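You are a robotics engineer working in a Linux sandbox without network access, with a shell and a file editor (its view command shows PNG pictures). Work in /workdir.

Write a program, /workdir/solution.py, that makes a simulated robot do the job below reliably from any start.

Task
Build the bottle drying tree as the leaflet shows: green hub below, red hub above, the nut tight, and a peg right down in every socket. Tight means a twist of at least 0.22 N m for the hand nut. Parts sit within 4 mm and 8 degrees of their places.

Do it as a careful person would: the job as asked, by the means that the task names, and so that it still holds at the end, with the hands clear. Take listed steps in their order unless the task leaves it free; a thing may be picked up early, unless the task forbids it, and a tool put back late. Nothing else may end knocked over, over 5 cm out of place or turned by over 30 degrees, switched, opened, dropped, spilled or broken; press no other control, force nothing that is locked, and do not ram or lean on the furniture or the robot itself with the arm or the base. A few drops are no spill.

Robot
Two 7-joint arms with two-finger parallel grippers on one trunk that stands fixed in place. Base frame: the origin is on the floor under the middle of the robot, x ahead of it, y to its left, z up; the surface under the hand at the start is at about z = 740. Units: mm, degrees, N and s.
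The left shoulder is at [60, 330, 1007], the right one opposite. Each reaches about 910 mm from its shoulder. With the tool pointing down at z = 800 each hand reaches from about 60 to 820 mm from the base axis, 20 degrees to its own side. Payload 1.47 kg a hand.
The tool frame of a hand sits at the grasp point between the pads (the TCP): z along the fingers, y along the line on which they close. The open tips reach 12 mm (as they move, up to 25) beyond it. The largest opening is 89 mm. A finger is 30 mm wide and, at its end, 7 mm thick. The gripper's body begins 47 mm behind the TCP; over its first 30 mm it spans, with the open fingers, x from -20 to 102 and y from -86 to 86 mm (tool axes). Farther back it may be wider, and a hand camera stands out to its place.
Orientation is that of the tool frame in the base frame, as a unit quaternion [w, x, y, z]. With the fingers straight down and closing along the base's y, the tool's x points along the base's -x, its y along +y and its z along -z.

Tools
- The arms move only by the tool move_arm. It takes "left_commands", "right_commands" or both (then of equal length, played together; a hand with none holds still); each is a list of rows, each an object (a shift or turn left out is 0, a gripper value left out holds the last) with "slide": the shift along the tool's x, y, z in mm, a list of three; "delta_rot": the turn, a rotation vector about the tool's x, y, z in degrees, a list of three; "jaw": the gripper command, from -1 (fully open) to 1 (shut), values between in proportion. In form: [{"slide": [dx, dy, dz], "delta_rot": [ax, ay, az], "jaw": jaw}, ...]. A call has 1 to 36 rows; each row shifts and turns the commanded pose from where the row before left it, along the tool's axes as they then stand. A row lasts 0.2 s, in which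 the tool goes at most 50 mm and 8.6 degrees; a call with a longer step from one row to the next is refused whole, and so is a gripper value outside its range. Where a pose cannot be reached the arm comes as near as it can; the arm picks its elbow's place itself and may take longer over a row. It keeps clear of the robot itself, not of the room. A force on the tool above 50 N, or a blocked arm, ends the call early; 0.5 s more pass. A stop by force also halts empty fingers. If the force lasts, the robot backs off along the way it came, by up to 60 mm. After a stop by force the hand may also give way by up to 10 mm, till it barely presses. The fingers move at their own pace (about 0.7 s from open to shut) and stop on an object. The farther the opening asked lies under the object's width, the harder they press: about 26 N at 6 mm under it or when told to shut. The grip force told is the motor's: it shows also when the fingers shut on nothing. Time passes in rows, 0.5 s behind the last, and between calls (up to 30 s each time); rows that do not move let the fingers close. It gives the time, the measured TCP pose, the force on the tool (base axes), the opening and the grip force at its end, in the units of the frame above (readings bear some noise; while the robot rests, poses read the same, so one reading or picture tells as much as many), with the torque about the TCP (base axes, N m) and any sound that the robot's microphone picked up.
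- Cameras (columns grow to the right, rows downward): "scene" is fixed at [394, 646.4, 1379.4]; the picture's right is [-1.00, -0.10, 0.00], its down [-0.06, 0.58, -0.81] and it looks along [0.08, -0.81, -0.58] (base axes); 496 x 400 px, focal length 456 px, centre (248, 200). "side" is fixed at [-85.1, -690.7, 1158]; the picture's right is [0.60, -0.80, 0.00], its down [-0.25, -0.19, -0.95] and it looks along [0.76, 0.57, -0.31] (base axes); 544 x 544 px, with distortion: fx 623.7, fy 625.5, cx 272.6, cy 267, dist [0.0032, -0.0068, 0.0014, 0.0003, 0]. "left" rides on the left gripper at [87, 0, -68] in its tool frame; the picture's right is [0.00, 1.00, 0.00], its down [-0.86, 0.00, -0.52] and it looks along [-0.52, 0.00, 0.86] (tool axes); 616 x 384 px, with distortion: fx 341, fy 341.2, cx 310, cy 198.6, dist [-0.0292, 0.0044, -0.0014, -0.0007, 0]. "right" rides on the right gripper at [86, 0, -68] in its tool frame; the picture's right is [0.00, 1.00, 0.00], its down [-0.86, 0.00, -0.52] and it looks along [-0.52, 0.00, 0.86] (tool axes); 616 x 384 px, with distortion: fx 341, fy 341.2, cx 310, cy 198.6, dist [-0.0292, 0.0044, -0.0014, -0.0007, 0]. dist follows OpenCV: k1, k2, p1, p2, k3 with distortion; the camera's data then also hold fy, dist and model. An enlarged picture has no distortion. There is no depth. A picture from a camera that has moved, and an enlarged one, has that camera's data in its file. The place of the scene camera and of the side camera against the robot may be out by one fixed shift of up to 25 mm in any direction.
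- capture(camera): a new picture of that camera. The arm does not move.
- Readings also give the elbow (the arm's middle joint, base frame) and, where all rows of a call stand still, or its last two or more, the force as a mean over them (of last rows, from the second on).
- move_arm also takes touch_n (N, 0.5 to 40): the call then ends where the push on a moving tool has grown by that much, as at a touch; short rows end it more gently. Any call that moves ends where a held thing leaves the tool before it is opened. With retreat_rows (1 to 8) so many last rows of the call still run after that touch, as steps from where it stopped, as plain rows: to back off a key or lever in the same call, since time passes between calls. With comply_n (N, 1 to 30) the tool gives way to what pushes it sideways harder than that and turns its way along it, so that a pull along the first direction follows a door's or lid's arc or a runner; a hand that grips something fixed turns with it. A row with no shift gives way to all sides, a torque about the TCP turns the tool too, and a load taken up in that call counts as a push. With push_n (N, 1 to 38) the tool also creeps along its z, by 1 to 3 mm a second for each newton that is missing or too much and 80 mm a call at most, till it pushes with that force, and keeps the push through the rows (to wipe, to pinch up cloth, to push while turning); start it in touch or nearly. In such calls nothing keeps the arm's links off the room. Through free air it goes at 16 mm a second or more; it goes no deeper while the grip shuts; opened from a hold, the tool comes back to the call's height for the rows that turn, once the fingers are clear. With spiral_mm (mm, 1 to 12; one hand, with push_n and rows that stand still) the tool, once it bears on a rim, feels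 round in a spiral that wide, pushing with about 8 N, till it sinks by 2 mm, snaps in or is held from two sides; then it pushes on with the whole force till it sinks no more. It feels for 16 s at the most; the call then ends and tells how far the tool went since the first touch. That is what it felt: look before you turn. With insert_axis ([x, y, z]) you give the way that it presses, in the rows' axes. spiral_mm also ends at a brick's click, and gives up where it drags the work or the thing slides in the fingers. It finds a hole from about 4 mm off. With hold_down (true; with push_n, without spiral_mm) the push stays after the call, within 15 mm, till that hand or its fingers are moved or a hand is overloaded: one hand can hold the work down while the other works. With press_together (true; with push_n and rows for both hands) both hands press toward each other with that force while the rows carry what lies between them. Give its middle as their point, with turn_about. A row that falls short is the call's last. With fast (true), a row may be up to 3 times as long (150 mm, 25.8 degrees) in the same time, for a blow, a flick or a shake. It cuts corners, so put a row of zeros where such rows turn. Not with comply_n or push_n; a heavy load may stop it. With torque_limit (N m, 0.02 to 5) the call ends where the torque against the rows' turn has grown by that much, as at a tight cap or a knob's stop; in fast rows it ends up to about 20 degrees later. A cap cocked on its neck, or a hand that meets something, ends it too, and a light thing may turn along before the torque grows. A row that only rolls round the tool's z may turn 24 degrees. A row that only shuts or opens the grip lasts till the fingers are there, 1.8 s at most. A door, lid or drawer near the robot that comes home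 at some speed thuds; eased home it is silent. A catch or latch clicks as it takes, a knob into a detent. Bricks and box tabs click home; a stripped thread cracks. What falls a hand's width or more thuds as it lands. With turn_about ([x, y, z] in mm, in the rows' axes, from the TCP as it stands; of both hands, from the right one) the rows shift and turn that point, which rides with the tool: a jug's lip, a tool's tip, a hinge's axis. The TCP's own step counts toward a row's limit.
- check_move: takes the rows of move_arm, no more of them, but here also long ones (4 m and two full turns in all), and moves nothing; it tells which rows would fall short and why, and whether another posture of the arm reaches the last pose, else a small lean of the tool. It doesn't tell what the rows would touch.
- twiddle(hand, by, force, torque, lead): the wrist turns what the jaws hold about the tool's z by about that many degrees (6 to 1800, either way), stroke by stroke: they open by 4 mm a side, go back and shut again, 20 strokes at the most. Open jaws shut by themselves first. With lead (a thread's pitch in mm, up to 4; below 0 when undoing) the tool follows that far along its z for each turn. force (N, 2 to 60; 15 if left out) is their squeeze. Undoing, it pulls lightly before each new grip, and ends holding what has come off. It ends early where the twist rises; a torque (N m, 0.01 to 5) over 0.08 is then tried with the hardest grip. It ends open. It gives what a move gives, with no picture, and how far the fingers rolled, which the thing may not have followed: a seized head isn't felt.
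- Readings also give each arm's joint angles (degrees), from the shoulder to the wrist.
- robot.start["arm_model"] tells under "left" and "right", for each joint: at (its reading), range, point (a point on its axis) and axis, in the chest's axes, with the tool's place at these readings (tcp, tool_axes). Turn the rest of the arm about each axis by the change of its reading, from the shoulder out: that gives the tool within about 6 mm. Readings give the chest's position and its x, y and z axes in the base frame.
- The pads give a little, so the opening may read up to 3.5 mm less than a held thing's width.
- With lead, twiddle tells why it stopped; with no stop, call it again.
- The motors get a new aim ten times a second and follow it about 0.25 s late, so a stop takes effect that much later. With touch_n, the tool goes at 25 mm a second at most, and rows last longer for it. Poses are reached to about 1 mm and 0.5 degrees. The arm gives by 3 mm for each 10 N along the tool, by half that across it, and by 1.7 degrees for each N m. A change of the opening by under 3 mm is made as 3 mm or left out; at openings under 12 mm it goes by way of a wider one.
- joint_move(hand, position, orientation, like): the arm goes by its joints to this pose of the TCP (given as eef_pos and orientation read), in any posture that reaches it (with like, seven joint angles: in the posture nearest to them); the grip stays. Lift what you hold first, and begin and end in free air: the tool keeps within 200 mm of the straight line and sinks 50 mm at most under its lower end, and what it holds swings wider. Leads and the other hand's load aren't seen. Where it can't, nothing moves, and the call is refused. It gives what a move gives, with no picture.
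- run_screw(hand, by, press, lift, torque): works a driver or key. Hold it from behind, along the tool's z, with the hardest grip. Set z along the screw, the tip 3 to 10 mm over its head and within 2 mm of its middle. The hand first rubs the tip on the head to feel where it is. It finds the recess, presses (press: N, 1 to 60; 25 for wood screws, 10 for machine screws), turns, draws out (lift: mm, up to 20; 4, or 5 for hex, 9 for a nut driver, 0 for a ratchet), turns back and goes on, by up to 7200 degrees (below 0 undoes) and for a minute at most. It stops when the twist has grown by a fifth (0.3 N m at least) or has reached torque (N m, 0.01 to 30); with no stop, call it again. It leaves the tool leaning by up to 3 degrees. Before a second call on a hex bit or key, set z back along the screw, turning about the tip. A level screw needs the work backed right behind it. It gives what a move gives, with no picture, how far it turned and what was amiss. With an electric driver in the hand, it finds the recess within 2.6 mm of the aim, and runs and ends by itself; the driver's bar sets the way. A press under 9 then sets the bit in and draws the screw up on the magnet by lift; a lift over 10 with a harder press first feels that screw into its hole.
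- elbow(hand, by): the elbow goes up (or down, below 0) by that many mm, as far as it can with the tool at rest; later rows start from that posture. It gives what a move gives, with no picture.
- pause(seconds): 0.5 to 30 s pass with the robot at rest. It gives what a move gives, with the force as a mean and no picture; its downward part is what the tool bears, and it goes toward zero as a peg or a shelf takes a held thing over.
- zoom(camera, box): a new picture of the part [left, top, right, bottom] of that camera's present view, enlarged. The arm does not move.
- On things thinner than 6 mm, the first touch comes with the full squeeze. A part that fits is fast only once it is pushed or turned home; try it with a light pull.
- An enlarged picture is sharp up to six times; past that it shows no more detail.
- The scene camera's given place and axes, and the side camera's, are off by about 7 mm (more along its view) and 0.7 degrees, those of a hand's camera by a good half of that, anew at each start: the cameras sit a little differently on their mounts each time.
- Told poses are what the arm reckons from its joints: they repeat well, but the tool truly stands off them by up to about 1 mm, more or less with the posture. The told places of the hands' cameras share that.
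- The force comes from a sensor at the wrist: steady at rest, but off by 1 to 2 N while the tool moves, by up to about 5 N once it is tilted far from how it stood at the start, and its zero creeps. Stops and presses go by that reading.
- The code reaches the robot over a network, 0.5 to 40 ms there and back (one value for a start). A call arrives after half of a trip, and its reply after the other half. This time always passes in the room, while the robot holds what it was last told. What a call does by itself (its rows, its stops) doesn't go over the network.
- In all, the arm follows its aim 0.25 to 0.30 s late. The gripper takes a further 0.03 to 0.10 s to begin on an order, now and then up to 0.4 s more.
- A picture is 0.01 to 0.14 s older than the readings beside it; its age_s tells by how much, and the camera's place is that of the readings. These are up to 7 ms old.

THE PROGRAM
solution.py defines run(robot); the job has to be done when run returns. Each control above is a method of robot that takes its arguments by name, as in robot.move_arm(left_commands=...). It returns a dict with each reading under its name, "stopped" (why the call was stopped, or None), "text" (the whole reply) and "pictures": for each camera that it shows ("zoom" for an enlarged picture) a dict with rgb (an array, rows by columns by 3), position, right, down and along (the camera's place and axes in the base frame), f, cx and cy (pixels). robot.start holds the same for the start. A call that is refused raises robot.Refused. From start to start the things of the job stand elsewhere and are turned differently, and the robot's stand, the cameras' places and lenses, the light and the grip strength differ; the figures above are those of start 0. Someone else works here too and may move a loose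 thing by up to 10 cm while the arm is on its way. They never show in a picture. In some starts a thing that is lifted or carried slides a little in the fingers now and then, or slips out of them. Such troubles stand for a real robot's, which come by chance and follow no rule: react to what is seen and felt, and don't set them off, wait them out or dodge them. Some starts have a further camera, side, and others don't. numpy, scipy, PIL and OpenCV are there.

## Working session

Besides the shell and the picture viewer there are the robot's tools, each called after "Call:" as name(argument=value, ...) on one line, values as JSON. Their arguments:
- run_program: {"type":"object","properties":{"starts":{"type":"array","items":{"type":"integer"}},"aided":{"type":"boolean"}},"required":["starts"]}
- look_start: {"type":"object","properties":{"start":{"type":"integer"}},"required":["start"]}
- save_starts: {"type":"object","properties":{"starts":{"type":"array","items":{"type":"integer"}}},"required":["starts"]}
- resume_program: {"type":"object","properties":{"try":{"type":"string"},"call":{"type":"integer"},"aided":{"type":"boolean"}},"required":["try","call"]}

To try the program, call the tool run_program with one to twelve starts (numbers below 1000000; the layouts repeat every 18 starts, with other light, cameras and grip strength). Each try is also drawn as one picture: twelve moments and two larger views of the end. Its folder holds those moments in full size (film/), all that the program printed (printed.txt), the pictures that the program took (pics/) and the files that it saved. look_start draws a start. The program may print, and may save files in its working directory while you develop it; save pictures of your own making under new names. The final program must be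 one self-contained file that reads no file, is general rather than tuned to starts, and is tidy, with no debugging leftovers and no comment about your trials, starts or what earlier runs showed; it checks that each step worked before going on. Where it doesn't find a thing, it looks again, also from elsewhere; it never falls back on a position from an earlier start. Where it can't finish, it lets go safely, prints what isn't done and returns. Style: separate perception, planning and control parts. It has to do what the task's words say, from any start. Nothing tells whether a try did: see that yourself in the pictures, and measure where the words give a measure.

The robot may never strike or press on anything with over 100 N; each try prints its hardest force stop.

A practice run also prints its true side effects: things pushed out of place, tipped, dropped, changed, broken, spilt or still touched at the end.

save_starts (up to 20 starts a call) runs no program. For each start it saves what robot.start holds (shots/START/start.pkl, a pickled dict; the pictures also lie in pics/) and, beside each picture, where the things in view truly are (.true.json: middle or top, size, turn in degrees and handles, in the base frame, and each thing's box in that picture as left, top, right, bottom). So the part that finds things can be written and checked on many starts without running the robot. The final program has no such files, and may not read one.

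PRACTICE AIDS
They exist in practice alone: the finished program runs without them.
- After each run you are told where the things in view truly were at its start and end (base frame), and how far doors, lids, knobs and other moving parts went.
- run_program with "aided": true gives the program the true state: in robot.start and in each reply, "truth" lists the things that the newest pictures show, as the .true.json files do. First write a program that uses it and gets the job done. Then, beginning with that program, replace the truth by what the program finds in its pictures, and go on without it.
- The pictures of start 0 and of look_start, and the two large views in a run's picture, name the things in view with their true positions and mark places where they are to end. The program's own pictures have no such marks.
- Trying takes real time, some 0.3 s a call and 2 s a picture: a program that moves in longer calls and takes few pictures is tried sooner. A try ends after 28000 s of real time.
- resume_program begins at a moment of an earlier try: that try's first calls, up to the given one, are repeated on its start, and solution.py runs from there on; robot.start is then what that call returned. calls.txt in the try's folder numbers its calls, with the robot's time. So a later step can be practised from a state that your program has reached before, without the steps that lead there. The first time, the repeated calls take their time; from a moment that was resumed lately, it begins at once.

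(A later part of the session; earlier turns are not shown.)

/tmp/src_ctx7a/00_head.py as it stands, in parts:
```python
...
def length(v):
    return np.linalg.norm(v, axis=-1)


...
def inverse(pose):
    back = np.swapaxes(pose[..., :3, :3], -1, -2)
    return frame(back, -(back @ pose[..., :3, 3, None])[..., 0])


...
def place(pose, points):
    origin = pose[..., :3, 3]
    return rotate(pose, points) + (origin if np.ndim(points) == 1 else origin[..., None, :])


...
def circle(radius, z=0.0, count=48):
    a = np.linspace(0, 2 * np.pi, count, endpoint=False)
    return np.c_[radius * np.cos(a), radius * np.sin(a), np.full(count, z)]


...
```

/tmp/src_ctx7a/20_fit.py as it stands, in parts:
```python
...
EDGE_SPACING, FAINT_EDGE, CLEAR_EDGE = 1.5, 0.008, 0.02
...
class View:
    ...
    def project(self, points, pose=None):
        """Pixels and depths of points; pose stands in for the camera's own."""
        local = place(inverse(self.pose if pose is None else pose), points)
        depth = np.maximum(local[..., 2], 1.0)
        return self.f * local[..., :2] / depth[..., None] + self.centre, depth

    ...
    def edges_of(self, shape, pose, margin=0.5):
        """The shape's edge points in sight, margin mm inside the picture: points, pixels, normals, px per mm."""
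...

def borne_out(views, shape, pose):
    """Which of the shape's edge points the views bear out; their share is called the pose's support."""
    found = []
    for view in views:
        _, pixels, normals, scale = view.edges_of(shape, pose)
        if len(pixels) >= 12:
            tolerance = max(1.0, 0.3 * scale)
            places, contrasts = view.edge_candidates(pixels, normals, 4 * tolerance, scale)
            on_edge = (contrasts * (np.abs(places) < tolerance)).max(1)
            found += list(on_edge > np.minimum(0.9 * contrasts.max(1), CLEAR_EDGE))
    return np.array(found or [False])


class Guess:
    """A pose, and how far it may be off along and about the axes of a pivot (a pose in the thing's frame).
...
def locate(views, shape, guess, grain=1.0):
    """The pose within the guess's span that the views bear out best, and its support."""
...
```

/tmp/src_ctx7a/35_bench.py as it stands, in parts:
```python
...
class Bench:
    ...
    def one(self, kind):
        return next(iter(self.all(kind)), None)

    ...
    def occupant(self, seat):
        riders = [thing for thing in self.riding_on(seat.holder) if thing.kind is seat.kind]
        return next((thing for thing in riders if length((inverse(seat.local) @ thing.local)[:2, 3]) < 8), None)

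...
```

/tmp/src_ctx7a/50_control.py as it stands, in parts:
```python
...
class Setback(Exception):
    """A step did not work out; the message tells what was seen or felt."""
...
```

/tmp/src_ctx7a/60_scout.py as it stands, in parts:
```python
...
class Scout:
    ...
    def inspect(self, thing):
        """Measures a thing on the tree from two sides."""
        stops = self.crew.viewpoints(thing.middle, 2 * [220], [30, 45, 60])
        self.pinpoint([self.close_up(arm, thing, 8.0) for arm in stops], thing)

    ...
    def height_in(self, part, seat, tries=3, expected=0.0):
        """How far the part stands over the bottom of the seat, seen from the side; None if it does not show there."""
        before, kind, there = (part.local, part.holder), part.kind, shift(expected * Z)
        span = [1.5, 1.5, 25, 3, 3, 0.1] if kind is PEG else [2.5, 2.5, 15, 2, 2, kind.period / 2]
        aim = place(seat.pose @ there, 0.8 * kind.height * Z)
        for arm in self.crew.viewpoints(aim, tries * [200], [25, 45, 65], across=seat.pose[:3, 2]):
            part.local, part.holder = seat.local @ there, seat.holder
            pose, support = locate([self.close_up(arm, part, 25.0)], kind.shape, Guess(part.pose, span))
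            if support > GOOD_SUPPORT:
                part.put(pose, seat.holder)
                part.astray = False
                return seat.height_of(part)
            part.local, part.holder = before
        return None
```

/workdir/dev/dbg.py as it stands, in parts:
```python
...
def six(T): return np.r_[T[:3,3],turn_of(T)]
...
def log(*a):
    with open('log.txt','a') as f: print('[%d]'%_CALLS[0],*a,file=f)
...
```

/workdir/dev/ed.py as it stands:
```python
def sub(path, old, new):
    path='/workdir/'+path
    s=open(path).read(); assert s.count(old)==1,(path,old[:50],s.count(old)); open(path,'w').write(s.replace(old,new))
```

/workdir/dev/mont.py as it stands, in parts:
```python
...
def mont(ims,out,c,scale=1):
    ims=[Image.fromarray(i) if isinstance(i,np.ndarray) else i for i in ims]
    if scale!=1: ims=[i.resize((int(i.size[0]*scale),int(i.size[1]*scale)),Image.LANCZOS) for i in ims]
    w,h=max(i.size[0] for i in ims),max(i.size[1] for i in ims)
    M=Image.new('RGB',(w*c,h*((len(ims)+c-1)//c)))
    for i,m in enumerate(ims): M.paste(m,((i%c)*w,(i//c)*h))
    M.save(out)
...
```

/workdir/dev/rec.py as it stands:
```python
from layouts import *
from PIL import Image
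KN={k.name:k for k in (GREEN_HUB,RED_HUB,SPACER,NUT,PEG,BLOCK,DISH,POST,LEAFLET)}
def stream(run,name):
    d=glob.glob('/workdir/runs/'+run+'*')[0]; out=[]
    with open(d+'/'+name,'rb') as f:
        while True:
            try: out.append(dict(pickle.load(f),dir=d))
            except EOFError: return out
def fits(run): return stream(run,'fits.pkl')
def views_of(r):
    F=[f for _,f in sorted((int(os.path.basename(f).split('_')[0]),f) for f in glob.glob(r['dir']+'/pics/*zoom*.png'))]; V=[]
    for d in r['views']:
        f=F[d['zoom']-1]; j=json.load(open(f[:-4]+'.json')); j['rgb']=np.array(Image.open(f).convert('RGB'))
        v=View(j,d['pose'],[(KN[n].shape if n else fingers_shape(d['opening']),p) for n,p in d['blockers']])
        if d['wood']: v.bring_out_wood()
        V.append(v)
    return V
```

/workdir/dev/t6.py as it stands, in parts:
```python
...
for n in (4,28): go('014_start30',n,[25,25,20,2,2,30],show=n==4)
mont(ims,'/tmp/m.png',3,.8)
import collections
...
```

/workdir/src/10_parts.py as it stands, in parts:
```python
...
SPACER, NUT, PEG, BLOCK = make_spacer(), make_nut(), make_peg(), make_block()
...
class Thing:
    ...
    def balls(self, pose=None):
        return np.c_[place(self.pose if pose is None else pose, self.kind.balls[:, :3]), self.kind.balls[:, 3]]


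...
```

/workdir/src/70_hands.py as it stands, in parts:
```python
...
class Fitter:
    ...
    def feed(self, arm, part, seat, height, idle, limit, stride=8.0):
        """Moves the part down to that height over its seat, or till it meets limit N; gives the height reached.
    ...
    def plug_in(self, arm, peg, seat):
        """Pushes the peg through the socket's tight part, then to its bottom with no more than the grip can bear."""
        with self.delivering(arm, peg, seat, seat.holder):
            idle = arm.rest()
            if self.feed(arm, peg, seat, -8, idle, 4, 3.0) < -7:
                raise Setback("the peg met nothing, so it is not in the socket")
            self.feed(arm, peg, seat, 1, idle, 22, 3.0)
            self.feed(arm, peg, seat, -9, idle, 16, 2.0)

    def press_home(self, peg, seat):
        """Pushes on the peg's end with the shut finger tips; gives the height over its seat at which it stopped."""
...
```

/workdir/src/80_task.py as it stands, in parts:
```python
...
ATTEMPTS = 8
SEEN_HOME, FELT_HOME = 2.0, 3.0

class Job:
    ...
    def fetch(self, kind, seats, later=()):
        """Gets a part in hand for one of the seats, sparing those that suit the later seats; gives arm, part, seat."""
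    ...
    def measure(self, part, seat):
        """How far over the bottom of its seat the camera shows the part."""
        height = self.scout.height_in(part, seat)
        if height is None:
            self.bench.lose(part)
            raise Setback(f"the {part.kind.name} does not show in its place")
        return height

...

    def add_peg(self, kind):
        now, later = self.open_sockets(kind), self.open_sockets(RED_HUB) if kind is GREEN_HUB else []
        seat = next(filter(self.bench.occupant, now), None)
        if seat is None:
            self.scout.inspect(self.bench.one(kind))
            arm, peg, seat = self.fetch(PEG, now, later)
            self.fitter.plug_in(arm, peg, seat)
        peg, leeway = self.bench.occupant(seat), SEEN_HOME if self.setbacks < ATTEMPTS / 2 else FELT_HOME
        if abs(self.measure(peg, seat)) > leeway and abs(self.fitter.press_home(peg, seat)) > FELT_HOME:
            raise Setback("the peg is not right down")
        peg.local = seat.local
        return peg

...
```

```bash
cd /workdir && grep -A14 "INJECT flip" runs/022_start*/log.txt | tr -s ' ' | sed 's/runs.022_start//; s/.log.txt//' | grep -v "stop:\|> lose\|> take_b" | cut -c1-150 | head -70
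```

```text
58:[129] INJECT flip 0
58-[129] > pick errand(1.15 left green hub[468. 131. 740.] tilt -48 to green hub[652. 77. 774.]) 60.00
58-[134] fit 30 green hub sup 0.99 at [467.45 129.26 739.97] yaw 107.1 op 50.0 d [-1.12 0.85 -0.03 -0. -0.01 0.12]
58-[137] fit 31 green hub sup 0.96 at [467.6 129.7 739.81] yaw 107.1 op 50.0 d [ 0.38 -0.27 -0.15 -0. -0. -0.01]
58-[140] fit 32 green hub sup 0.95 at [467.48 129.29 739.81] yaw 107.0 op 50.0 d [-0.36 0.23 0. 0. -0.01 -0.09]
58-[142] SETBACK stopped in row 11 (left hand): the held thing left the tool; the commanded pose is now the measured one
58-[144] > survey 
58-[154] fit 33 block sup 0.90 at [614.37 351.41 740.19] yaw 84.5 op 88.9 d [-0.23 -0.02 0.19 -0.02 -0. -0.01]
58-[155] fit 34 spacer sup 1.00 at [588.19 248.75 740.09] yaw 13.3 op 88.9 d [-2.58 2.75 0.09 0.01 -0.01 -0.03]
58-[156] fit 35 nut sup 0.85 at [656.55 -90.59 740.05] yaw 3.0 op 88.9 d [ 0.63 1.38 0.05 -0.01 -0.01 -0.25]
58-[162] fit 36 dish sup 0.19 at [ 862.68 -455.41 740.04] yaw 0.1 op 88.9 d [ 3.01 8.03 0.04 -0. -0. -0. ]
58-[163] fit 37 block sup 0.88 at [ 660.87 -269.96 739.91] yaw -75.4 op 88.9 d [-0.97 -0.91 -0.09 0.02 0. -0.1 ]
--
60:[130] INJECT flip 0
60-[130] > pick errand(1.25 left green hub[428. 351. 740.] tilt -42 to green hub[579. 158. 774.]) 60.00
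60-[135] fit 30 green hub sup 0.99 at [426.77 349.99 739.96] yaw 113.3 op 50.0 d [-0.29 0.98 -0.04 -0. -0.01 0.04]
60-[138] fit 31 green hub sup 0.98 at [426.95 350.02 739.91] yaw 113.2 op 50.0 d [-0.04 -0.18 -0.05 -0. -0.01 -0.03]
60-[141] fit 32 green hub sup 0.95 at [427.04 349.87 739.83] yaw 113.3 op 50.0 d [-0.17 -0.02 -0.08 -0. -0.01 0.04]
60-[143] > slide_on left green hub[426. 350. 799.] green hub[579. 158. 774.]
60-[144] INJECT drop green hub[429. 336. 808.]
60-[147] SETBACK injected drop of the green hub
60-[148] > survey 
60-[158] fit 33 dish sup 0.77 at [578.31 158.1 740.25] yaw 13.1 op 88.7 d [ 37.54 -26.55 0.25 0.01 0. -0. ]
60-[159] fit 34 block sup 0.86 at [662.21 430.45 739.74] yaw -66.9 op 88.7 d [-3.61 -6.41 -0.26 0.02 -0. -0.08]
60-[160] fit 35 spacer sup 1.00 at [435.04 440.33 740.03] yaw 34.3 op 88.7 d [-2.82 1.11 0.03 -0. -0. -0.04]
60-[161] fit 36 nut sup 0.85 at [641.41 2. 740.04] yaw -15.8 op 88.7 d [0.82 2.31 0.04 0. 0.01 0.04]
--
63:[129] INJECT flip 0
63-[129] > pick errand(1.11 right green hub[ 420. -109. 740.] tilt -48 to green hub[639. 79. 774.]) 60.00
63-[135] fit 30 green hub sup 0.98 at [ 420.68 -108.01 740.82] yaw -157.5 op 50.0 d [-0.56 -0.48 0.82 -0.01 -0.01 -0.23]
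63-[138] fit 31 green hub sup 0.98 at [ 421.03 -107.91 740.62] yaw -157.3 op 50.0 d [-0.36 0.04 -0.2 -0. -0.01 0.14]
63-[141] fit 32 green hub sup 0.98 at [ 421.2 -107.84 740.61] yaw -157.3 op 50.0 d [-0.18 0.01 -0.01 -0.01 -0.01 -0.03]
63-[143] > slide_on right green hub[ 421. -108. 800.] green hub[639. 79. 774.]
63-[144] INJECT drop green hub[ 436. -103. 823.]
63-[147] SETBACK injected drop of the green hub
63-[148] > survey 
63-[158] fit 33 block sup 0.86 at [417.88 248.47 739.78] yaw -58.8 op 88.8 d [-3.21 -0.54 -0.22 0. -0. 0.02]
63-[159] fit 34 spacer sup 0.99 at [539.46 411.83 740.06] yaw 26.8 op 88.8 d [-2.59 3.04 0.06 0. -0. 0.02]
63-[160] fit 35 nut sup 0.29 at [639.73 44.43 739.99] yaw -0.6 op 88.8 d [ 3.34 6.65 -0.01 -0. -0. 2.79]
63-[166] fit 36 block sup 0.92 at [ 645.5 -437.01 739.95] yaw -87.7 op 88.8 d [-1.22 -5.34 -0.05 0.02 0. -0.14]
--
70:[125] INJECT flip 0
70-[125] > pick errand(1.51 right green hub[611. 170. 740.] tilt -48 to green hub[599. -29. 774.]) 60.00
70-[132] fit 28 green hub sup 0.97 at [609.22 170.59 740.26] yaw 33.8 op 50.0 d [-0.65 1.36 0.26 -0.01 -0.01 0.16]
70-[135] fit 29 green hub sup 0.98 at [609.27 170.69 739.92] yaw 33.8 op 50.0 d [ 0.09 0.05 -0.34 -0. -0.01 -0. ]
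70-[138] fit 30 green hub sup 0.99 at [609.1 170.49 740.35] yaw 33.8 op 50.0 d [-0.25 -0.07 0.43 0. -0.01 -0.02]
70-[140] > slide_on right green hub[609. 171. 799.] green hub[599. -29. 774.]
70-[141] SETBACK joint_move was refused: it found no way there; nothing moved
70-[141] REFUSED joint_move was refused: it found no way there; nothing moved
70-[142] SETBACK joint_move was refused: it found no way there; nothing moved
70-[142] REFUSED joint_move was refused: it found no way there; nothing moved
70-[144] SETBACK joint_move was refused: it found no way there; nothing moved
70-[144] REFUSED joint_move was refused: it found no way there; nothing moved
70-[146] SETBACK joint_move was refused: it found no way there; nothing moved
70-[146] REFUSED joint_move was refused: it found no way there; nothing moved
70-[150] INJECT drop green hub[600. -1. 965.]
```

```bash
cd /workdir && cat > /tmp/a.py <<'E'
import sys; sys.path.insert(0,'/workdir/dev')
from rec import *
N={}
for d in sorted(glob.glob('/workdir/runs/0[12]*')):
    run=os.path.basename(d)
    if run<'016' or not os.path.exists(d+'/fits.pkl'): continue
    F=fits(run); L=open(d+'/log.txt').read()
    for a,b in zip(F,F[1:]):
        if b['how']=='fit' and b['span'][1]==12 and a['call']==b['call']:
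            k=KN[b['name']]; mv=lambda r:length(place(r['pose'],k.balls[:,:3])-place(r['guess'],k.balls[:,:3])).max()
            N.setdefault(b['name'],[]).append((a['sup'],b['sup'],mv(a)))
            if b['sup']>1.08*a['sup'] or a['sup']<0.7 or mv(a)>2.5: print(run,b['n'],b['name'],'%.2f %.2f'%(a['sup'],b['sup']),'moved %.1f %.1f'%(mv(a),mv(b)),six(inverse(b['guess']@b['pivot'])@b['pose']@b['pivot']).round(1))
for k,v in N.items(): print(k,len(v),np.percentile(v,[5,50,95],axis=0).T.round(2).tolist())
E
OMP_NUM_THREADS=1 python3 /tmp/a.py; grep -c "> inspect_held" runs/02[12]*/log.txt | grep -v ":0"; grep "> pick errand(\([89]\|1[0-9]\)\." runs/022*/log.txt | cut -c1-160
```

```text
runs/021_start54/log.txt:1Traceback (most recent call last):
  File "/tmp/a.py", line 9, in <module>
    if b['how']=='fit' and b['span'][1]==12 and a['call']==b['call']:
       ~^^^^^^^
KeyError: 'how'
```

```bash
cd /workdir && sed -i "s/run<'016'/run<'017'/; s/b\['how'\]=='fit'/b.get('how')=='fit'/" /tmp/a.py; OMP_NUM_THREADS=1 python3 /tmp/a.py; grep -A8 "> inspect_held" runs/021_start54/log.txt | tr -s ' '| cut -c1-160
```

```text
017_start40 117 peg 0.78 0.85 moved 0.5 2.0 [-0.1 -1.6  0.6  1.1  0.2  0. ]
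017_start43 158 peg 0.76 0.87 moved 0.4 10.9 [-0.  -6.1  7.8  5.4  0.   0. ]
017_start44 32 green hub 0.93 0.95 moved 2.8 2.9 [ 0.   1.2 -1.1 -0.9  0.1 -2.6]
017_start44 53 nut 0.75 0.84 moved 0.4 0.9 [-0.3  0.2  0.5  1.5  0.1  0.3]
017_start45 80 peg 0.75 0.82 moved 1.8 2.5 [-0.   1.  -0.3 -2.1 -0.   0. ]
017_start52 46 red hub 0.30 0.95 moved 1.5 14.6 [ -0.   -0.  -14.5  -0.2  -0.1   0. ]
020_start21 48 red hub 0.88 0.94 moved 3.0 3.1 [ 0.7  1.1 -1.4 -2.3  0.  -1.3]
020_start43 117 peg 0.60 0.77 moved 0.5 9.3 [-0.1  4.3  1.3 -8.2  0.  -0. ]
020_start43 125 peg 0.50 0.50 moved 0.3 17.1 [ -0.3   8.1  -9.  -15.3  -0.5   0. ]
020_start43 132 peg 0.48 0.51 moved 0.6 3.4 [ 0.1  2.4  2.  -0.8  0.  -0. ]
020_start43 134 peg 0.49 0.59 moved 0.5 10.7 [-0.2  1.4  4.7 -6.7 -0.4  0. ]
020_start45 63 red hub 0.90 0.98 moved 4.4 4.5 [-0.3  0.  -0.4 -3.  -0.   3.7]
020_start45 121 peg 0.86 0.97 moved 1.6 5.0 [ 0.1  0.7 -0.9  2.6  0.2  0. ]
020_start45 129 peg 0.85 0.96 moved 1.6 8.1 [ 0.3  1.1 -1.1  4.2 -0.7 -0. ]
020_start45 137 peg 0.80 0.96 moved 0.1 8.9 [ 0.6  1.9 -1.2  4.  -1.4 -0. ]
020_start45 161 peg 0.75 0.95 moved 1.0 4.3 [ 0.1  0.5 -0.1 -3.  -0.1  0. ]
020_start52 32 green hub 0.92 0.98 moved 4.7 4.8 [ 0.2  1.7 -0.3 -2.   0.1  5.7]
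020_start52 48 red hub 0.95 0.99 moved 4.5 4.5 [-0.4  1.3 -0.3 -1.2 -0.2  5.2]
020_start52 65 peg 0.88 0.90 moved 2.5 2.8 [-0.  -0.4 -1.3 -1.3 -0.4  0. ]
020_start52 144 peg 0.58 0.92 moved 0.5 7.4 [-0.1 -0.   6.3 -2.3  0.  -0. ]
021_start54 85 spacer 0.91 0.99 moved 3.1 3.3 [ 0.3 -0.6 -3.3  1.9  0.  -3.4]
021_start55 141 peg 0.34 0.94 moved 0.7 23.2 [ -0.1 -11.8  15.1  13.8  -0.3  -0. ]
021_start61 159 peg 0.38 0.83 moved 1.1 17.2 [ 0.7 -5.   9.   9.9  0.4  0. ]
021_start65 46 green hub 0.52 0.95 moved 2.5 8.7 [ 0.1  0.3 -1.3 -6.7  0.1 -6.5]
022_start56 147 peg 0.40 0.62 moved 1.7 27.9 [ -0.4   0.3   4.3 -14.2   0.2  -0. ]
022_start58 115 red hub 0.82 0.90 moved 3.5 4.0 [ 1.  -0.6  1.1 -2.7  1.9  1.9]
022_start58 154 peg 0.39 0.82 moved 0.6 17.3 [ 0.3 -8.   6.9 12.  -0.1 -0. ]
022_start60 130 peg 0.45 0.73 moved 0.8 7.3 [ 0.1  0.7  3.   3.  -0.6 -0. ]
022_start62 145 peg 0.45 0.79 moved 0.5 36.7 [ -0.5   2.4   7.1 -19.4   0.4  -0. ]
022_start64 81 spacer 0.41 0.97 moved 1.8 7.8 [  0.3   1.3   0.  -15.4   1.4  -3.1]
022_start66 193 peg 0.43 0.61 moved 0.3 34.0 [  0.1   5.4  -6.9 -20.8  -0.9   0. ]
green hub 30 [[0.9, 0.94, 0.98], [0.91, 0.95, 0.98], [0.24, 0.4, 2.69]]
spacer 36 [[0.88, 0.98, 1.0], [0.92, 0.98, 1.0], [0.17, 0.46, 1.65]]
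red hub 25 [[0.83, 0.96, 0.99], [0.93, 0.97, 0.99], [0.23, 0.5, 4.23]]
nut 34 [[0.78, 0.86, 0.94], [0.82, 0.88, 0.95], [0.2, 0.51, 1.69]]
peg 132 [[0.47, 0.92, 0.98], [0.75, 0.93, 0.98], [0.25, 0.64, 1.65]]
[373] > inspect_held right
[378] fit 82 spacer sup 0.96 at [-40.55 -0.43 32.88] yaw -94.4 op 88.4 d [ 0.21 1.2 -4.05 3.55 -0.04 -0.45]
[378] > inspect_tree 
[381] fit 83 post sup 0.94 at [565.63 -75.04 932.52] yaw -14.3 op 88.4 d [-0.53 0. 0.02 -0.01 0.03 1.48]
[381] > put_by right 0.00
[384] > set_down right spacer[ 361. -400. 1097.] spacer[ 320. -140. 740.]
[389] > take_bearings right spacer[ 320. -140. 758.] 
[395] fit 84 spacer sup 0.91 at [-43.22 -0.07 34.49] yaw -93.8 op 29.2 d [ 0.33 -0.72 -3.05 1.8 -0. -3.09]
[395] fit 85 spacer sup 0.99 at [-43.39 -0.06 34.68] yaw -93.7 op 29.2 d [ 0.34 -0.65 -3.27 1.86 0.01 -3.45]
```

```bash
cd /workdir && python3 - <<'E'
import sys; sys.path.insert(0,'dev')
from ed import sub
f='src/20_fit.py'
sub(f,'''def borne_out(views, shape, pose):
    """Which of the shape's edge points the views bear out; their share is called the pose's support."""
    found = []
    for view in views:
        _, pixels, normals, scale''','''def borne_out(views, shape, pose, above=-np.inf):
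    """Which of the shape's edge points above that z the views bear out; their share is called the pose's support."""
    found = []
    for view in views:
        points, pixels, normals, scale''')
sub(f,"found += list(on_edge > np.minimum(0.9 * contrasts.max(1), CLEAR_EDGE))","found += list((on_edge > np.minimum(0.9 * contrasts.max(1), CLEAR_EDGE))[points[:, 2] > above])")
E
cat > /tmp/a.py <<'E'
import sys; sys.path.insert(0,'/workdir/dev')
from rec import *
N={}
for d in sorted(glob.glob('/workdir/runs/0[12]*'))[int(sys.argv[1])::2]:
    run=os.path.basename(d)
    if run<'017' or run[:3] in('018','019') or not os.path.exists(d+'/fits.pkl'): continue
    for r in fits(run):
        if r.get('how')=='fit' and r['span'][2] in(25,15) and r['span'][0]<3:
            k=KN[r['name']]; V=views_of(r); sp=np.array(r['span'],float)
            if k is PEG: sp[3:5]=7; p,s=locate(V,k.shape,Guess(r['guess'],sp))
            else: p,s=r['pose'],r['sup']
            e=borne_out(V,k.shape,p,k.height-4); dd=six(inverse(r['guess'])@p); d0=six(inverse(r['guess'])@r['pose'])
            if s>0.6 or r['sup']>0.6:
                N.setdefault(k.name,[]).append((s,e.mean(),len(e),dd[2],d0[2],length(dd[3:5])))
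                if k is PEG and (e.mean()<0.65 or abs(dd[2])>1.5 or length(dd[3:5])>1.5): print(run,r['n'],'%.2f -> %.2f end %.2f/%d'%(r['sup'],s,e.mean(),len(e)),dd,d0[2].round(1))
            else: N.setdefault('none '+k.name,[]).append((s,e.mean(),len(e),0,0,0))
for k,v in N.items(): print(k,len(v),np.percentile(v,[0,5,50,95,100],axis=0).T.round(2).tolist())
E
export OMP_NUM_THREADS=1; python3 /tmp/a.py 0 > /tmp/o1 2>&1 & python3 /tmp/a.py 1 > /tmp/o2 2>&1; wait; cat /tmp/o1 /tmp/o2
```

```text
017_start39 120 0.87 -> 1.00 end 1.00/9 [ 0.35 -0.15  1.67 -0.72 -2.33  0.  ] 1.7
017_start43 68 0.94 -> 0.93 end 0.91/11 [ 0.03  0.09  1.53 -0.67 -0.96 -0.  ] 1.5
017_start43 82 0.93 -> 0.97 end 0.91/11 [-0.14 -0.17  1.7  -0.69  0.97  0.  ] 1.8
017_start43 167 0.29 -> 0.94 end 0.82/11 [ 0.27  0.05  7.79  0.84 -3.69 -0.  ] 8.2
017_start43 168 0.93 -> 1.00 end 1.00/5 [-0.06  0.03  7.76  0.4  -1.89 -0.  ] 7.0
017_start43 173 0.73 -> 0.90 end 0.75/12 [-0.01  0.43  7.01  3.27  0.23 -0.  ] 7.3
017_start43 178 0.57 -> 0.97 end 1.00/10 [-0.01  0.57  6.67  2.88  0.3   0.  ] 6.9
017_start43 179 0.82 -> 0.97 end 0.90/10 [ 0.59  0.27  6.78  1.55 -1.16  0.  ] 6.8
017_start43 184 0.68 -> 0.97 end 0.91/11 [-0.01  0.46  6.39  3.21  0.2  -0.  ] 6.8
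017_start45 81 0.54 -> 0.86 end 0.92/13 [ 0.1   0.57  1.57  0.14  0.02 -0.  ] 2.2
020_start37 85 0.87 -> 0.94 end 0.82/17 [-0.   -0.03  0.98 -0.35  1.46  0.  ] 0.8
020_start37 112 0.79 -> 0.82 end 0.73/11 [ 0.11  0.01  0.76  1.46 -0.73  0.  ] 0.7
020_start37 121 0.80 -> 0.85 end 0.64/11 [ 0.16  0.01  2.81  0.53 -1.87  0.  ] 0.5
020_start41 159 0.90 -> 0.89 end 0.64/14 [ 0.35  0.02  0.64  0.37 -0.61 -0.  ] 0.8
020_start45 154 0.97 -> 1.00 end 1.00/9 [ 0.11 -0.07  1.65 -0.45 -0.49 -0.  ] 1.7
021_start61 161 0.91 -> 0.90 end 0.80/10 [-0.08  0.03  2.75  1.58  1.73  0.  ] 2.7
021_start61 166 0.91 -> 0.89 end 0.89/9 [ 0.09  0.05  2.54  0.95 -2.12 -0.  ] 2.5
021_start61 171 0.90 -> 0.90 end 0.89/9 [ 0.06  0.04  2.74  0.84 -2.1  -0.  ] 2.7
021_start61 176 0.87 -> 0.92 end 0.91/11 [ 0.12  0.07  2.39  0.86 -2.06  0.  ] 2.4
021_start61 181 0.87 -> 0.90 end 0.77/13 [ 0.04  0.02  2.64  0.9  -2.09 -0.  ] 2.6
022_start56 149 0.86 -> 0.81 end 0.56/18 [-0.01 -0.06  4.1  -0.03 -0.89  0.  ] 4.3
022_start66 195 0.66 -> 0.86 end 0.80/5 [ 0.07  0.17 19.8  -1.29  1.56  0.  ] 1.0
green hub 14 [[0.9, 0.91, 0.96, 0.98, 0.98], [0.8, 0.87, 0.98, 1.0, 1.0], [30.0, 31.3, 37.0, 40.4, 43.0], [-0.33, -0.28, -0.05, 0.35, 0.39], [-0.33, -0.28, -0.05, 0.35, 0.39], [0.05, 0.06, 0.1, 0.14, 0.14]]
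spacer 14 [[0.93, 0.94, 0.99, 1.0, 1.0], [0.87, 0.89, 0.97, 1.0, 1.0], [30.0, 32.6, 38.5, 44.35, 45.0], [-0.0, -0.0, 0.3, 0.42, 0.43], [-0.0, -0.0, 0.3, 0.42, 0.43], [0.02, 0.03, 0.08, 0.16, 0.17]]
red hub 11 [[0.86, 0.88, 0.94, 0.97, 0.97], [0.89, 0.89, 0.95, 0.98, 0.98], [53.0, 53.0, 56.0, 58.0, 58.0], [-0.25, -0.22, -0.07, 0.25, 0.28], [-0.25, -0.22, -0.07, 0.25, 0.28], [0.02, 0.04, 0.11, 0.22, 0.25]]
nut 11 [[0.86, 0.86, 0.9, 0.92, 0.92], [0.81, 0.83, 0.9, 0.92, 0.93], [68.0, 69.5, 72.0, 76.5, 78.0], [-1.02, -0.88, -0.33, 0.56, 0.8], [-1.02, -0.88, -0.33, 0.56, 0.8], [0.07, 0.08, 0.18, 0.45, 0.54]]
none peg 45 [[0.0, 0.0, 0.33, 0.5, 0.57], [0.0, 0.0, 0.53, 0.75, 0.82], [1.0, 1.0, 11.0, 19.8, 22.0], [0.0, 0.0, 0.0, 0.0, 0.0], [0.0, 0.0, 0.0, 0.0, 0.0], [0.0, 0.0, 0.0, 0.0, 0.0]]
peg 72 [[0.67, 0.8, 0.93, 1.0, 1.0], [0.56, 0.7, 0.9, 1.0, 1.0], [5.0, 9.0, 11.0, 20.45, 24.0], [-0.14, 0.05, 1.06, 6.88, 19.8], [-0.11, 0.06, 0.98, 6.85, 8.22], [0.14, 0.21, 0.73, 2.65, 3.79]]
none green hub 8 [[0.17, 0.19, 0.25, 0.27, 0.28], [0.21, 0.21, 0.37, 0.49, 0.52], [39.0, 39.35, 55.0, 67.65, 68.0], [0.0, 0.0, 0.0, 0.0, 0.0], [0.0, 0.0, 0.0, 0.0, 0.0], [0.0, 0.0, 0.0, 0.0, 0.0]]
none spacer 4 [[0.23, 0.23, 0.31, 0.46, 0.48], [0.18, 0.2, 0.37, 0.52, 0.55], [33.0, 33.15, 52.0, 71.7, 72.0], [0.0, 0.0, 0.0, 0.0, 0.0], [0.0, 0.0, 0.0, 0.0, 0.0], [0.0, 0.0, 0.0, 0.0, 0.0]]
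none red hub 20 [[0.1, 0.1, 0.18, 0.3, 0.3], [0.11, 0.14, 0.34, 0.49, 0.55], [39.0, 42.8, 60.5, 69.05, 70.0], [0.0, 0.0, 0.0, 0.0, 0.0], [0.0, 0.0, 0.0, 0.0, 0.0], [0.0, 0.0, 0.0, 0.0, 0.0]]
none nut 1 [[0.36, 0.36, 0.36, 0.36, 0.36], [0.32, 0.32, 0.32, 0.32, 0.32], [71.0, 71.0, 71.0, 71.0, 71.0], [0.0, 0.0, 0.0, 0.0, 0.0], [0.0, 0.0, 0.0, 0.0, 0.0], [0.0, 0.0, 0.0, 0.0, 0.0]]
017_start40 84 0.99 -> 1.00 end 1.00/11 [-0.02 -0.01  1.29  1.36 -1.46 -0.  ] 1.3
017_start40 105 0.94 -> 1.00 end 1.00/18 [-0.2  -0.1   1.09  0.53 -1.49  0.  ] 1.3
017_start44 104 0.70 -> 0.90 end 0.82/11 [ 0.42  0.13  1.16  0.25 -1.88  0.  ] 2.7
017_start44 125 0.84 -> 0.87 end 0.56/9 [ 0.2  -0.2   1.29 -1.02 -1.79  0.  ] 4.5
017_start44 130 0.87 -> 0.90 end 0.75/12 [0.01 0.11 4.   1.53 0.77 0.  ] 4.1
017_start44 135 0.96 -> 0.88 end 0.69/13 [ 0.04 -0.14  3.12  1.84  0.68 -0.  ] 3.3
020_start38 81 0.94 -> 0.86 end 0.57/14 [-0.    0.   -0.38 -0.23 -0.    0.  ] 0.6
020_start38 90 0.98 -> 0.98 end 0.92/13 [-0.1   0.02  1.63  0.2   0.33 -0.  ] 1.6
020_start38 135 0.89 -> 0.90 end 0.82/11 [ 0.22 -0.04  0.51 -0.3  -1.76 -0.  ] 0.5
020_start43 102 0.98 -> 0.98 end 0.94/17 [ 0.06 -0.21  1.9  -0.42 -0.25  0.  ] 1.9
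020_start52 120 0.94 -> 0.92 end 0.73/11 [ 0.21 -0.2   0.9  -1.07 -1.47  0.  ] 0.9
green hub 12 [[0.92, 0.93, 0.95, 0.97, 0.98], [0.91, 0.91, 0.95, 1.0, 1.0], [32.0, 33.1, 39.5, 45.7, 49.0], [-0.49, -0.35, -0.04, 0.12, 0.12], [-0.49, -0.35, -0.04, 0.12, 0.12], [0.04, 0.05, 0.09, 0.22, 0.23]]
spacer 12 [[0.93, 0.94, 0.99, 1.0, 1.0], [0.91, 0.91, 0.97, 1.0, 1.0], [33.0, 33.0, 37.5, 45.45, 46.0], [-0.03, 0.0, 0.24, 0.47, 0.58], [-0.03, 0.0, 0.24, 0.47, 0.58], [0.03, 0.06, 0.11, 0.26, 0.26]]
red hub 11 [[0.93, 0.93, 0.93, 0.97, 0.98], [0.93, 0.93, 0.96, 0.99, 1.0], [39.0, 46.0, 55.0, 57.5, 58.0], [-0.82, -0.65, -0.29, 0.05, 0.08], [-0.82, -0.65, -0.29, 0.05, 0.08], [0.03, 0.03, 0.08, 0.2, 0.2]]
nut 9 [[0.86, 0.86, 0.89, 0.92, 0.93], [0.83, 0.83, 0.89, 0.92, 0.92], [68.0, 68.8, 72.0, 73.0, 73.0], [-1.07, -1.04, -0.71, -0.16, -0.06], [-1.07, -1.04, -0.71, -0.16, -0.06], [0.06, 0.08, 0.23, 0.36, 0.37]]
peg 60 [[0.74, 0.84, 0.93, 1.0, 1.0], [0.56, 0.67, 0.87, 1.0, 1.0], [8.0, 9.95, 12.0, 19.05, 21.0], [-0.39, -0.18, 0.89, 1.65, 4.0], [-0.35, 0.03, 0.95, 3.33, 4.47], [0.09, 0.18, 0.59, 1.9, 2.06]]
none peg 28 [[0.0, 0.0, 0.33, 0.46, 0.48], [0.0, 0.0, 0.6, 0.85, 0.85], [1.0, 4.15, 13.0, 20.0, 22.0], [0.0, 0.0, 0.0, 0.0, 0.0], [0.0, 0.0, 0.0, 0.0, 0.0], [0.0, 0.0, 0.0, 0.0, 0.0]]
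none red hub 12 [[0.17, 0.18, 0.21, 0.3, 0.32], [0.21, 0.23, 0.3, 0.4, 0.4], [54.0, 55.65, 65.0, 69.9, 71.0], [0.0, 0.0, 0.0, 0.0, 0.0], [0.0, 0.0, 0.0, 0.0, 0.0], [0.0, 0.0, 0.0, 0.0, 0.0]]
none nut 6 [[0.16, 0.2, 0.34, 0.37, 0.38], [0.22, 0.25, 0.37, 0.44, 0.45], [62.0, 62.5, 67.5, 76.25, 78.0], [0.0, 0.0, 0.0, 0.0, 0.0], [0.0, 0.0, 0.0, 0.0, 0.0], [0.0, 0.0, 0.0, 0.0, 0.0]]
none green hub 12 [[0.24, 0.24, 0.27, 0.31, 0.31], [0.23, 0.23, 0.27, 0.43, 0.54], [37.0, 38.1, 56.5, 68.35, 70.0], [0.0, 0.0, 0.0, 0.0, 0.0], [0.0, 0.0, 0.0, 0.0, 0.0], [0.0, 0.0, 0.0, 0.0, 0.0]]
none spacer 4 [[0.11, 0.13, 0.24, 0.28, 0.29], [0.1, 0.11, 0.25, 0.42, 0.43], [33.0, 33.15, 51.0, 73.1, 74.0], [0.0, 0.0, 0.0, 0.0, 0.0], [0.0, 0.0, 0.0, 0.0, 0.0], [0.0, 0.0, 0.0, 0.0, 0.0]]
```

```bash
cd /workdir && cat > /tmp/a.py <<'E'
import sys; sys.path.insert(0,'/workdir/dev')
from rec import *
ims=[]
for run,n in (('020_start37',121),('017_start44',125),('017_start44',104),('020_start38',81),('022_start56',149),('022_start66',195)):
    r=[r for r in fits(run) if r['n']==n][0]; V=views_of(r); sp=np.array(r['span'],float); sp[3:5]=7
    p,s=locate(V,PEG.shape,Guess(r['guess'],sp)); c=V[0].project(place(p,117*Z))[0].astype(int)
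    for q in (r['pose'],p):
        im=np.pad((255*(V[0].rgb/255)**0.7).astype('u1'),((60,60),(60,60),(0,0)))[c[1]+20:c[1]+100,c[0]+20:c[0]+100]; im=cv2.resize(im,None,fx=4,fy=4,interpolation=cv2.INTER_CUBIC)
        for x in V[0].edges_of(PEG.shape,q)[1]: cv2.circle(im,tuple(((x-c+40.5)*4).astype(int).tolist()),2,(0,255,255),-1)
        cv2.putText(im,'%s h%.1f s%.2f e%.2f'%(run[-2:],six(inverse(r['guess'])@q)[2],borne_out(V,PEG.shape,q).mean(),borne_out(V,PEG.shape,q,116).mean()),(5,20),0,0.6,(255,255,255),2); ims.append(Image.fromarray(im))
mont(ims,'/tmp/m.png',4,1)
E
OMP_NUM_THREADS=1 python3 /tmp/a.py
```

```text
(no output)
```

View /tmp/m.png

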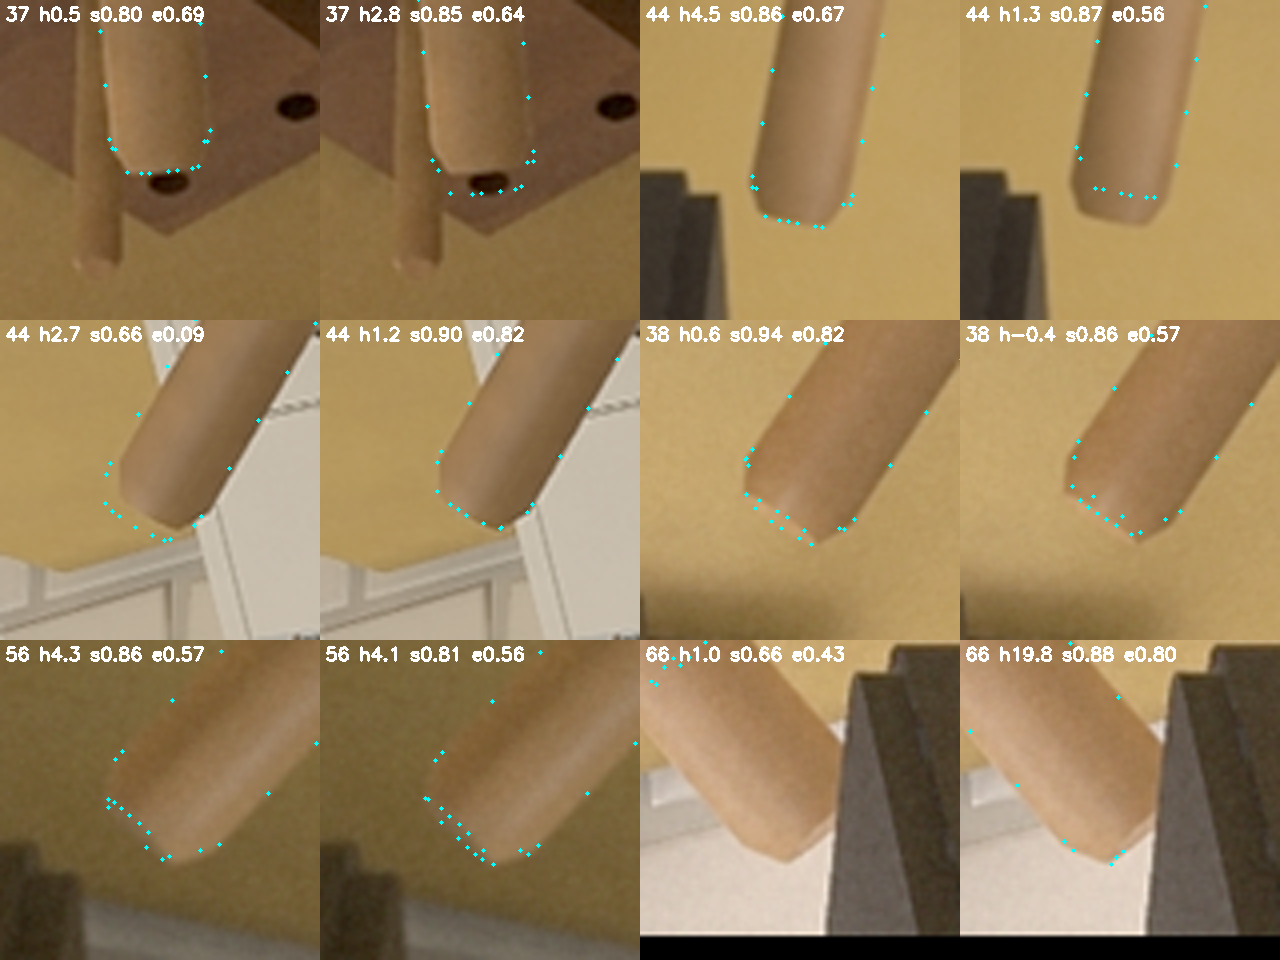

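```bash
cd /workdir && python3 - <<'E'
import sys; sys.path.insert(0,'dev')
from ed import sub
f='src/20_fit.py'
sub(f,'''def borne_out(views, shape, pose, above=-np.inf):
    """Which of the shape's edge points above that z the views bear out; their share is called the pose's support."""
    found = []
    for view in views:
        points, pixels, normals, scale''','''def borne_out(views, shape, pose):
    """Which of the shape's edge points the views bear out; their share is called the pose's support."""
    found = []
    for view in views:
        _, pixels, normals, scale''')
sub(f,"found += list((on_edge > np.minimum(0.9 * contrasts.max(1), CLEAR_EDGE))[points[:, 2] > above])","found += list(on_edge > np.minimum(0.9 * contrasts.max(1), CLEAR_EDGE))")
sub('src/60_scout.py',"[1.5, 1.5, 25, 3, 3, 0.1]","[1.5, 1.5, 25, 6, 6, 0.1]")
f='src/70_hands.py'
sub(f,'''        """Pushes the peg through the socket's tight part, then to its bottom with no more than the grip can bear."""
''','''        """Pushes the peg through the socket's tight part, then on with no more than the grip can bear.

        Gives the height over its seat at which it stopped.
        """
''')
sub(f,'''            self.feed(arm, peg, seat, -9, idle, 16, 2.0)
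''','''            height = self.feed(arm, peg, seat, -6, idle, 16, 2.0)
            if height > seat.depth / 3:
                raise Setback("the peg stuck on its way in")
        return height
''')
f='src/80_task.py'
s=open(f).read()
a=s.index("        seat = next(filter(self.bench.occupant, now), None)"); b=s.index("        peg.local = seat.local")
s=s[:a]+'''        seat, felt = next(filter(self.bench.occupant, now), None), np.inf
        if seat is None:
            self.scout.inspect(self.bench.one(kind))
            arm, peg, seat = self.fetch(PEG, now, later)
            felt = self.fitter.plug_in(arm, peg, seat)
        peg = self.bench.occupant(seat)
        seen = abs(self.measure(peg, seat))
        in_doubt = max(seen, abs(felt)) > SURELY_HOME if self.setbacks < ATTEMPTS / 2 else seen > HOME
        if in_doubt and abs(self.fitter.press_home(peg, seat)) > HOME:
            raise Setback("the peg is not right down")
'''+s[b:]
s=s.replace("SEEN_HOME, FELT_HOME = 2.0, 3.0","SURELY_HOME, HOME = 2.0, 3.0").replace("FELT_HOME","HOME")
s=s.replace('''    def add_peg(self, kind):
''','''    def add_peg(self, kind):
        """A peg that is not both felt and seen to be right down is pressed home."""
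''')
open(f,'w').write(s)
E
grep -h -A12 "> press_home" runs/01[6-9]*/log.txt runs/02*/log.txt | grep "press_home\|feed to" | tr -s ' ' | cut -c1-140 | head -50; grep -h "feed to -[49].0" runs/02[12]*/log.txt | awk '{print $6}' | sort -n | tr '\n' ' '
```

```text
[1051] > press_home peg[382. 44. 894.] peg[382. 39. 889.]
[1067] < press_home 7.12
[1090] > press_home peg[383. 45. 894.] peg[383. 40. 889.]
[1106] < press_home 6.32
[1132] > press_home peg[383. 45. 894.] peg[383. 40. 889.]
[1145] < press_home 6.10
[1168] > press_home peg[384. 45. 894.] peg[384. 40. 889.]
[1181] < press_home 5.48
[665] > press_home peg[452. 209. 790.] peg[451. 208. 788.]
[681] < press_home 0.29
[721] feed to 21.0 -> 21.2 F [-0.16 0.46 0.26] off [ 0.66 -0.25 21.17 0.03 -0.06 -0. ] op 11.2
[729] feed to -7.0 -> -2.8 F [ 0.75 -3.54 14.6 ] off [ 0.27 1.26 -2.83 0.05 -0.08 -0.03] op 11.2
[792] > press_home peg[442. 171. 890.] peg[442. 173. 888.]
[810] < press_home 0.73
[850] feed to 21.0 -> 21.6 F [ 0.77 -0.3 0.85] off [-0.96 0.18 21.62 0.07 0.08 0.01] op 11.2
[858] feed to -7.0 -> 0.7 F [ 0.83 0.06 15.12] off [-2.19 -0.03 0.68 0.48 0.98 -0.09] op 11.2
[867] > press_home peg[462. 195. 891.] peg[459. 195. 888.]
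[881] < press_home -0.09
[920] feed to 21.0 -> 21.4 F [0.36 0.47 0.05] off [ 0.27 0.24 21.43 0.24 -0.08 -0.07] op 11.2
[928] feed to -7.0 -> -4.5 F [-0.33 3.33 14.81] off [ 2.57 -0.99 -4.53 0.27 -0.34 0.03] op 11.2
[993] > press_home peg[436. 215. 891.] peg[437. 212. 888.]
[1005] < press_home 3.72
[1024] > press_home peg[437. 214. 891.] peg[437. 211. 888.]
[1036] < press_home 3.25
[1055] > press_home peg[437. 214. 891.] peg[437. 211. 888.]
[1066] < press_home 1.43
[982] > press_home peg[365. 6. 790.] peg[366. 7. 788.]
[1033] > press_home peg[366. 6. 791.] peg[367. 7. 789.]
[1084] > press_home peg[366. 6. 791.] peg[367. 7. 789.]
[1135] > press_home peg[366. 6. 791.] peg[367. 7. 789.]
[1186] > press_home peg[365. 6. 791.] peg[367. 7. 789.]
[1027] > press_home peg[637. 40. 792.] peg[635. 41. 788.]
[1072] feed to -4.0 -> 1.0 F [0.39 0.11 1.46] off [-7.31 2.68 1.04 0.91 3. 0.4 ] op 0.0
[1073] < press_home 1.04
-9.1 -7.9 -4.8 -2.4 -0.3 0.2 0.3 0.3 0.4 0.5 0.6 0.6 0.7 0.8 1.0 1.0 1.1 1.4 1.4 11.6 16.6 
```

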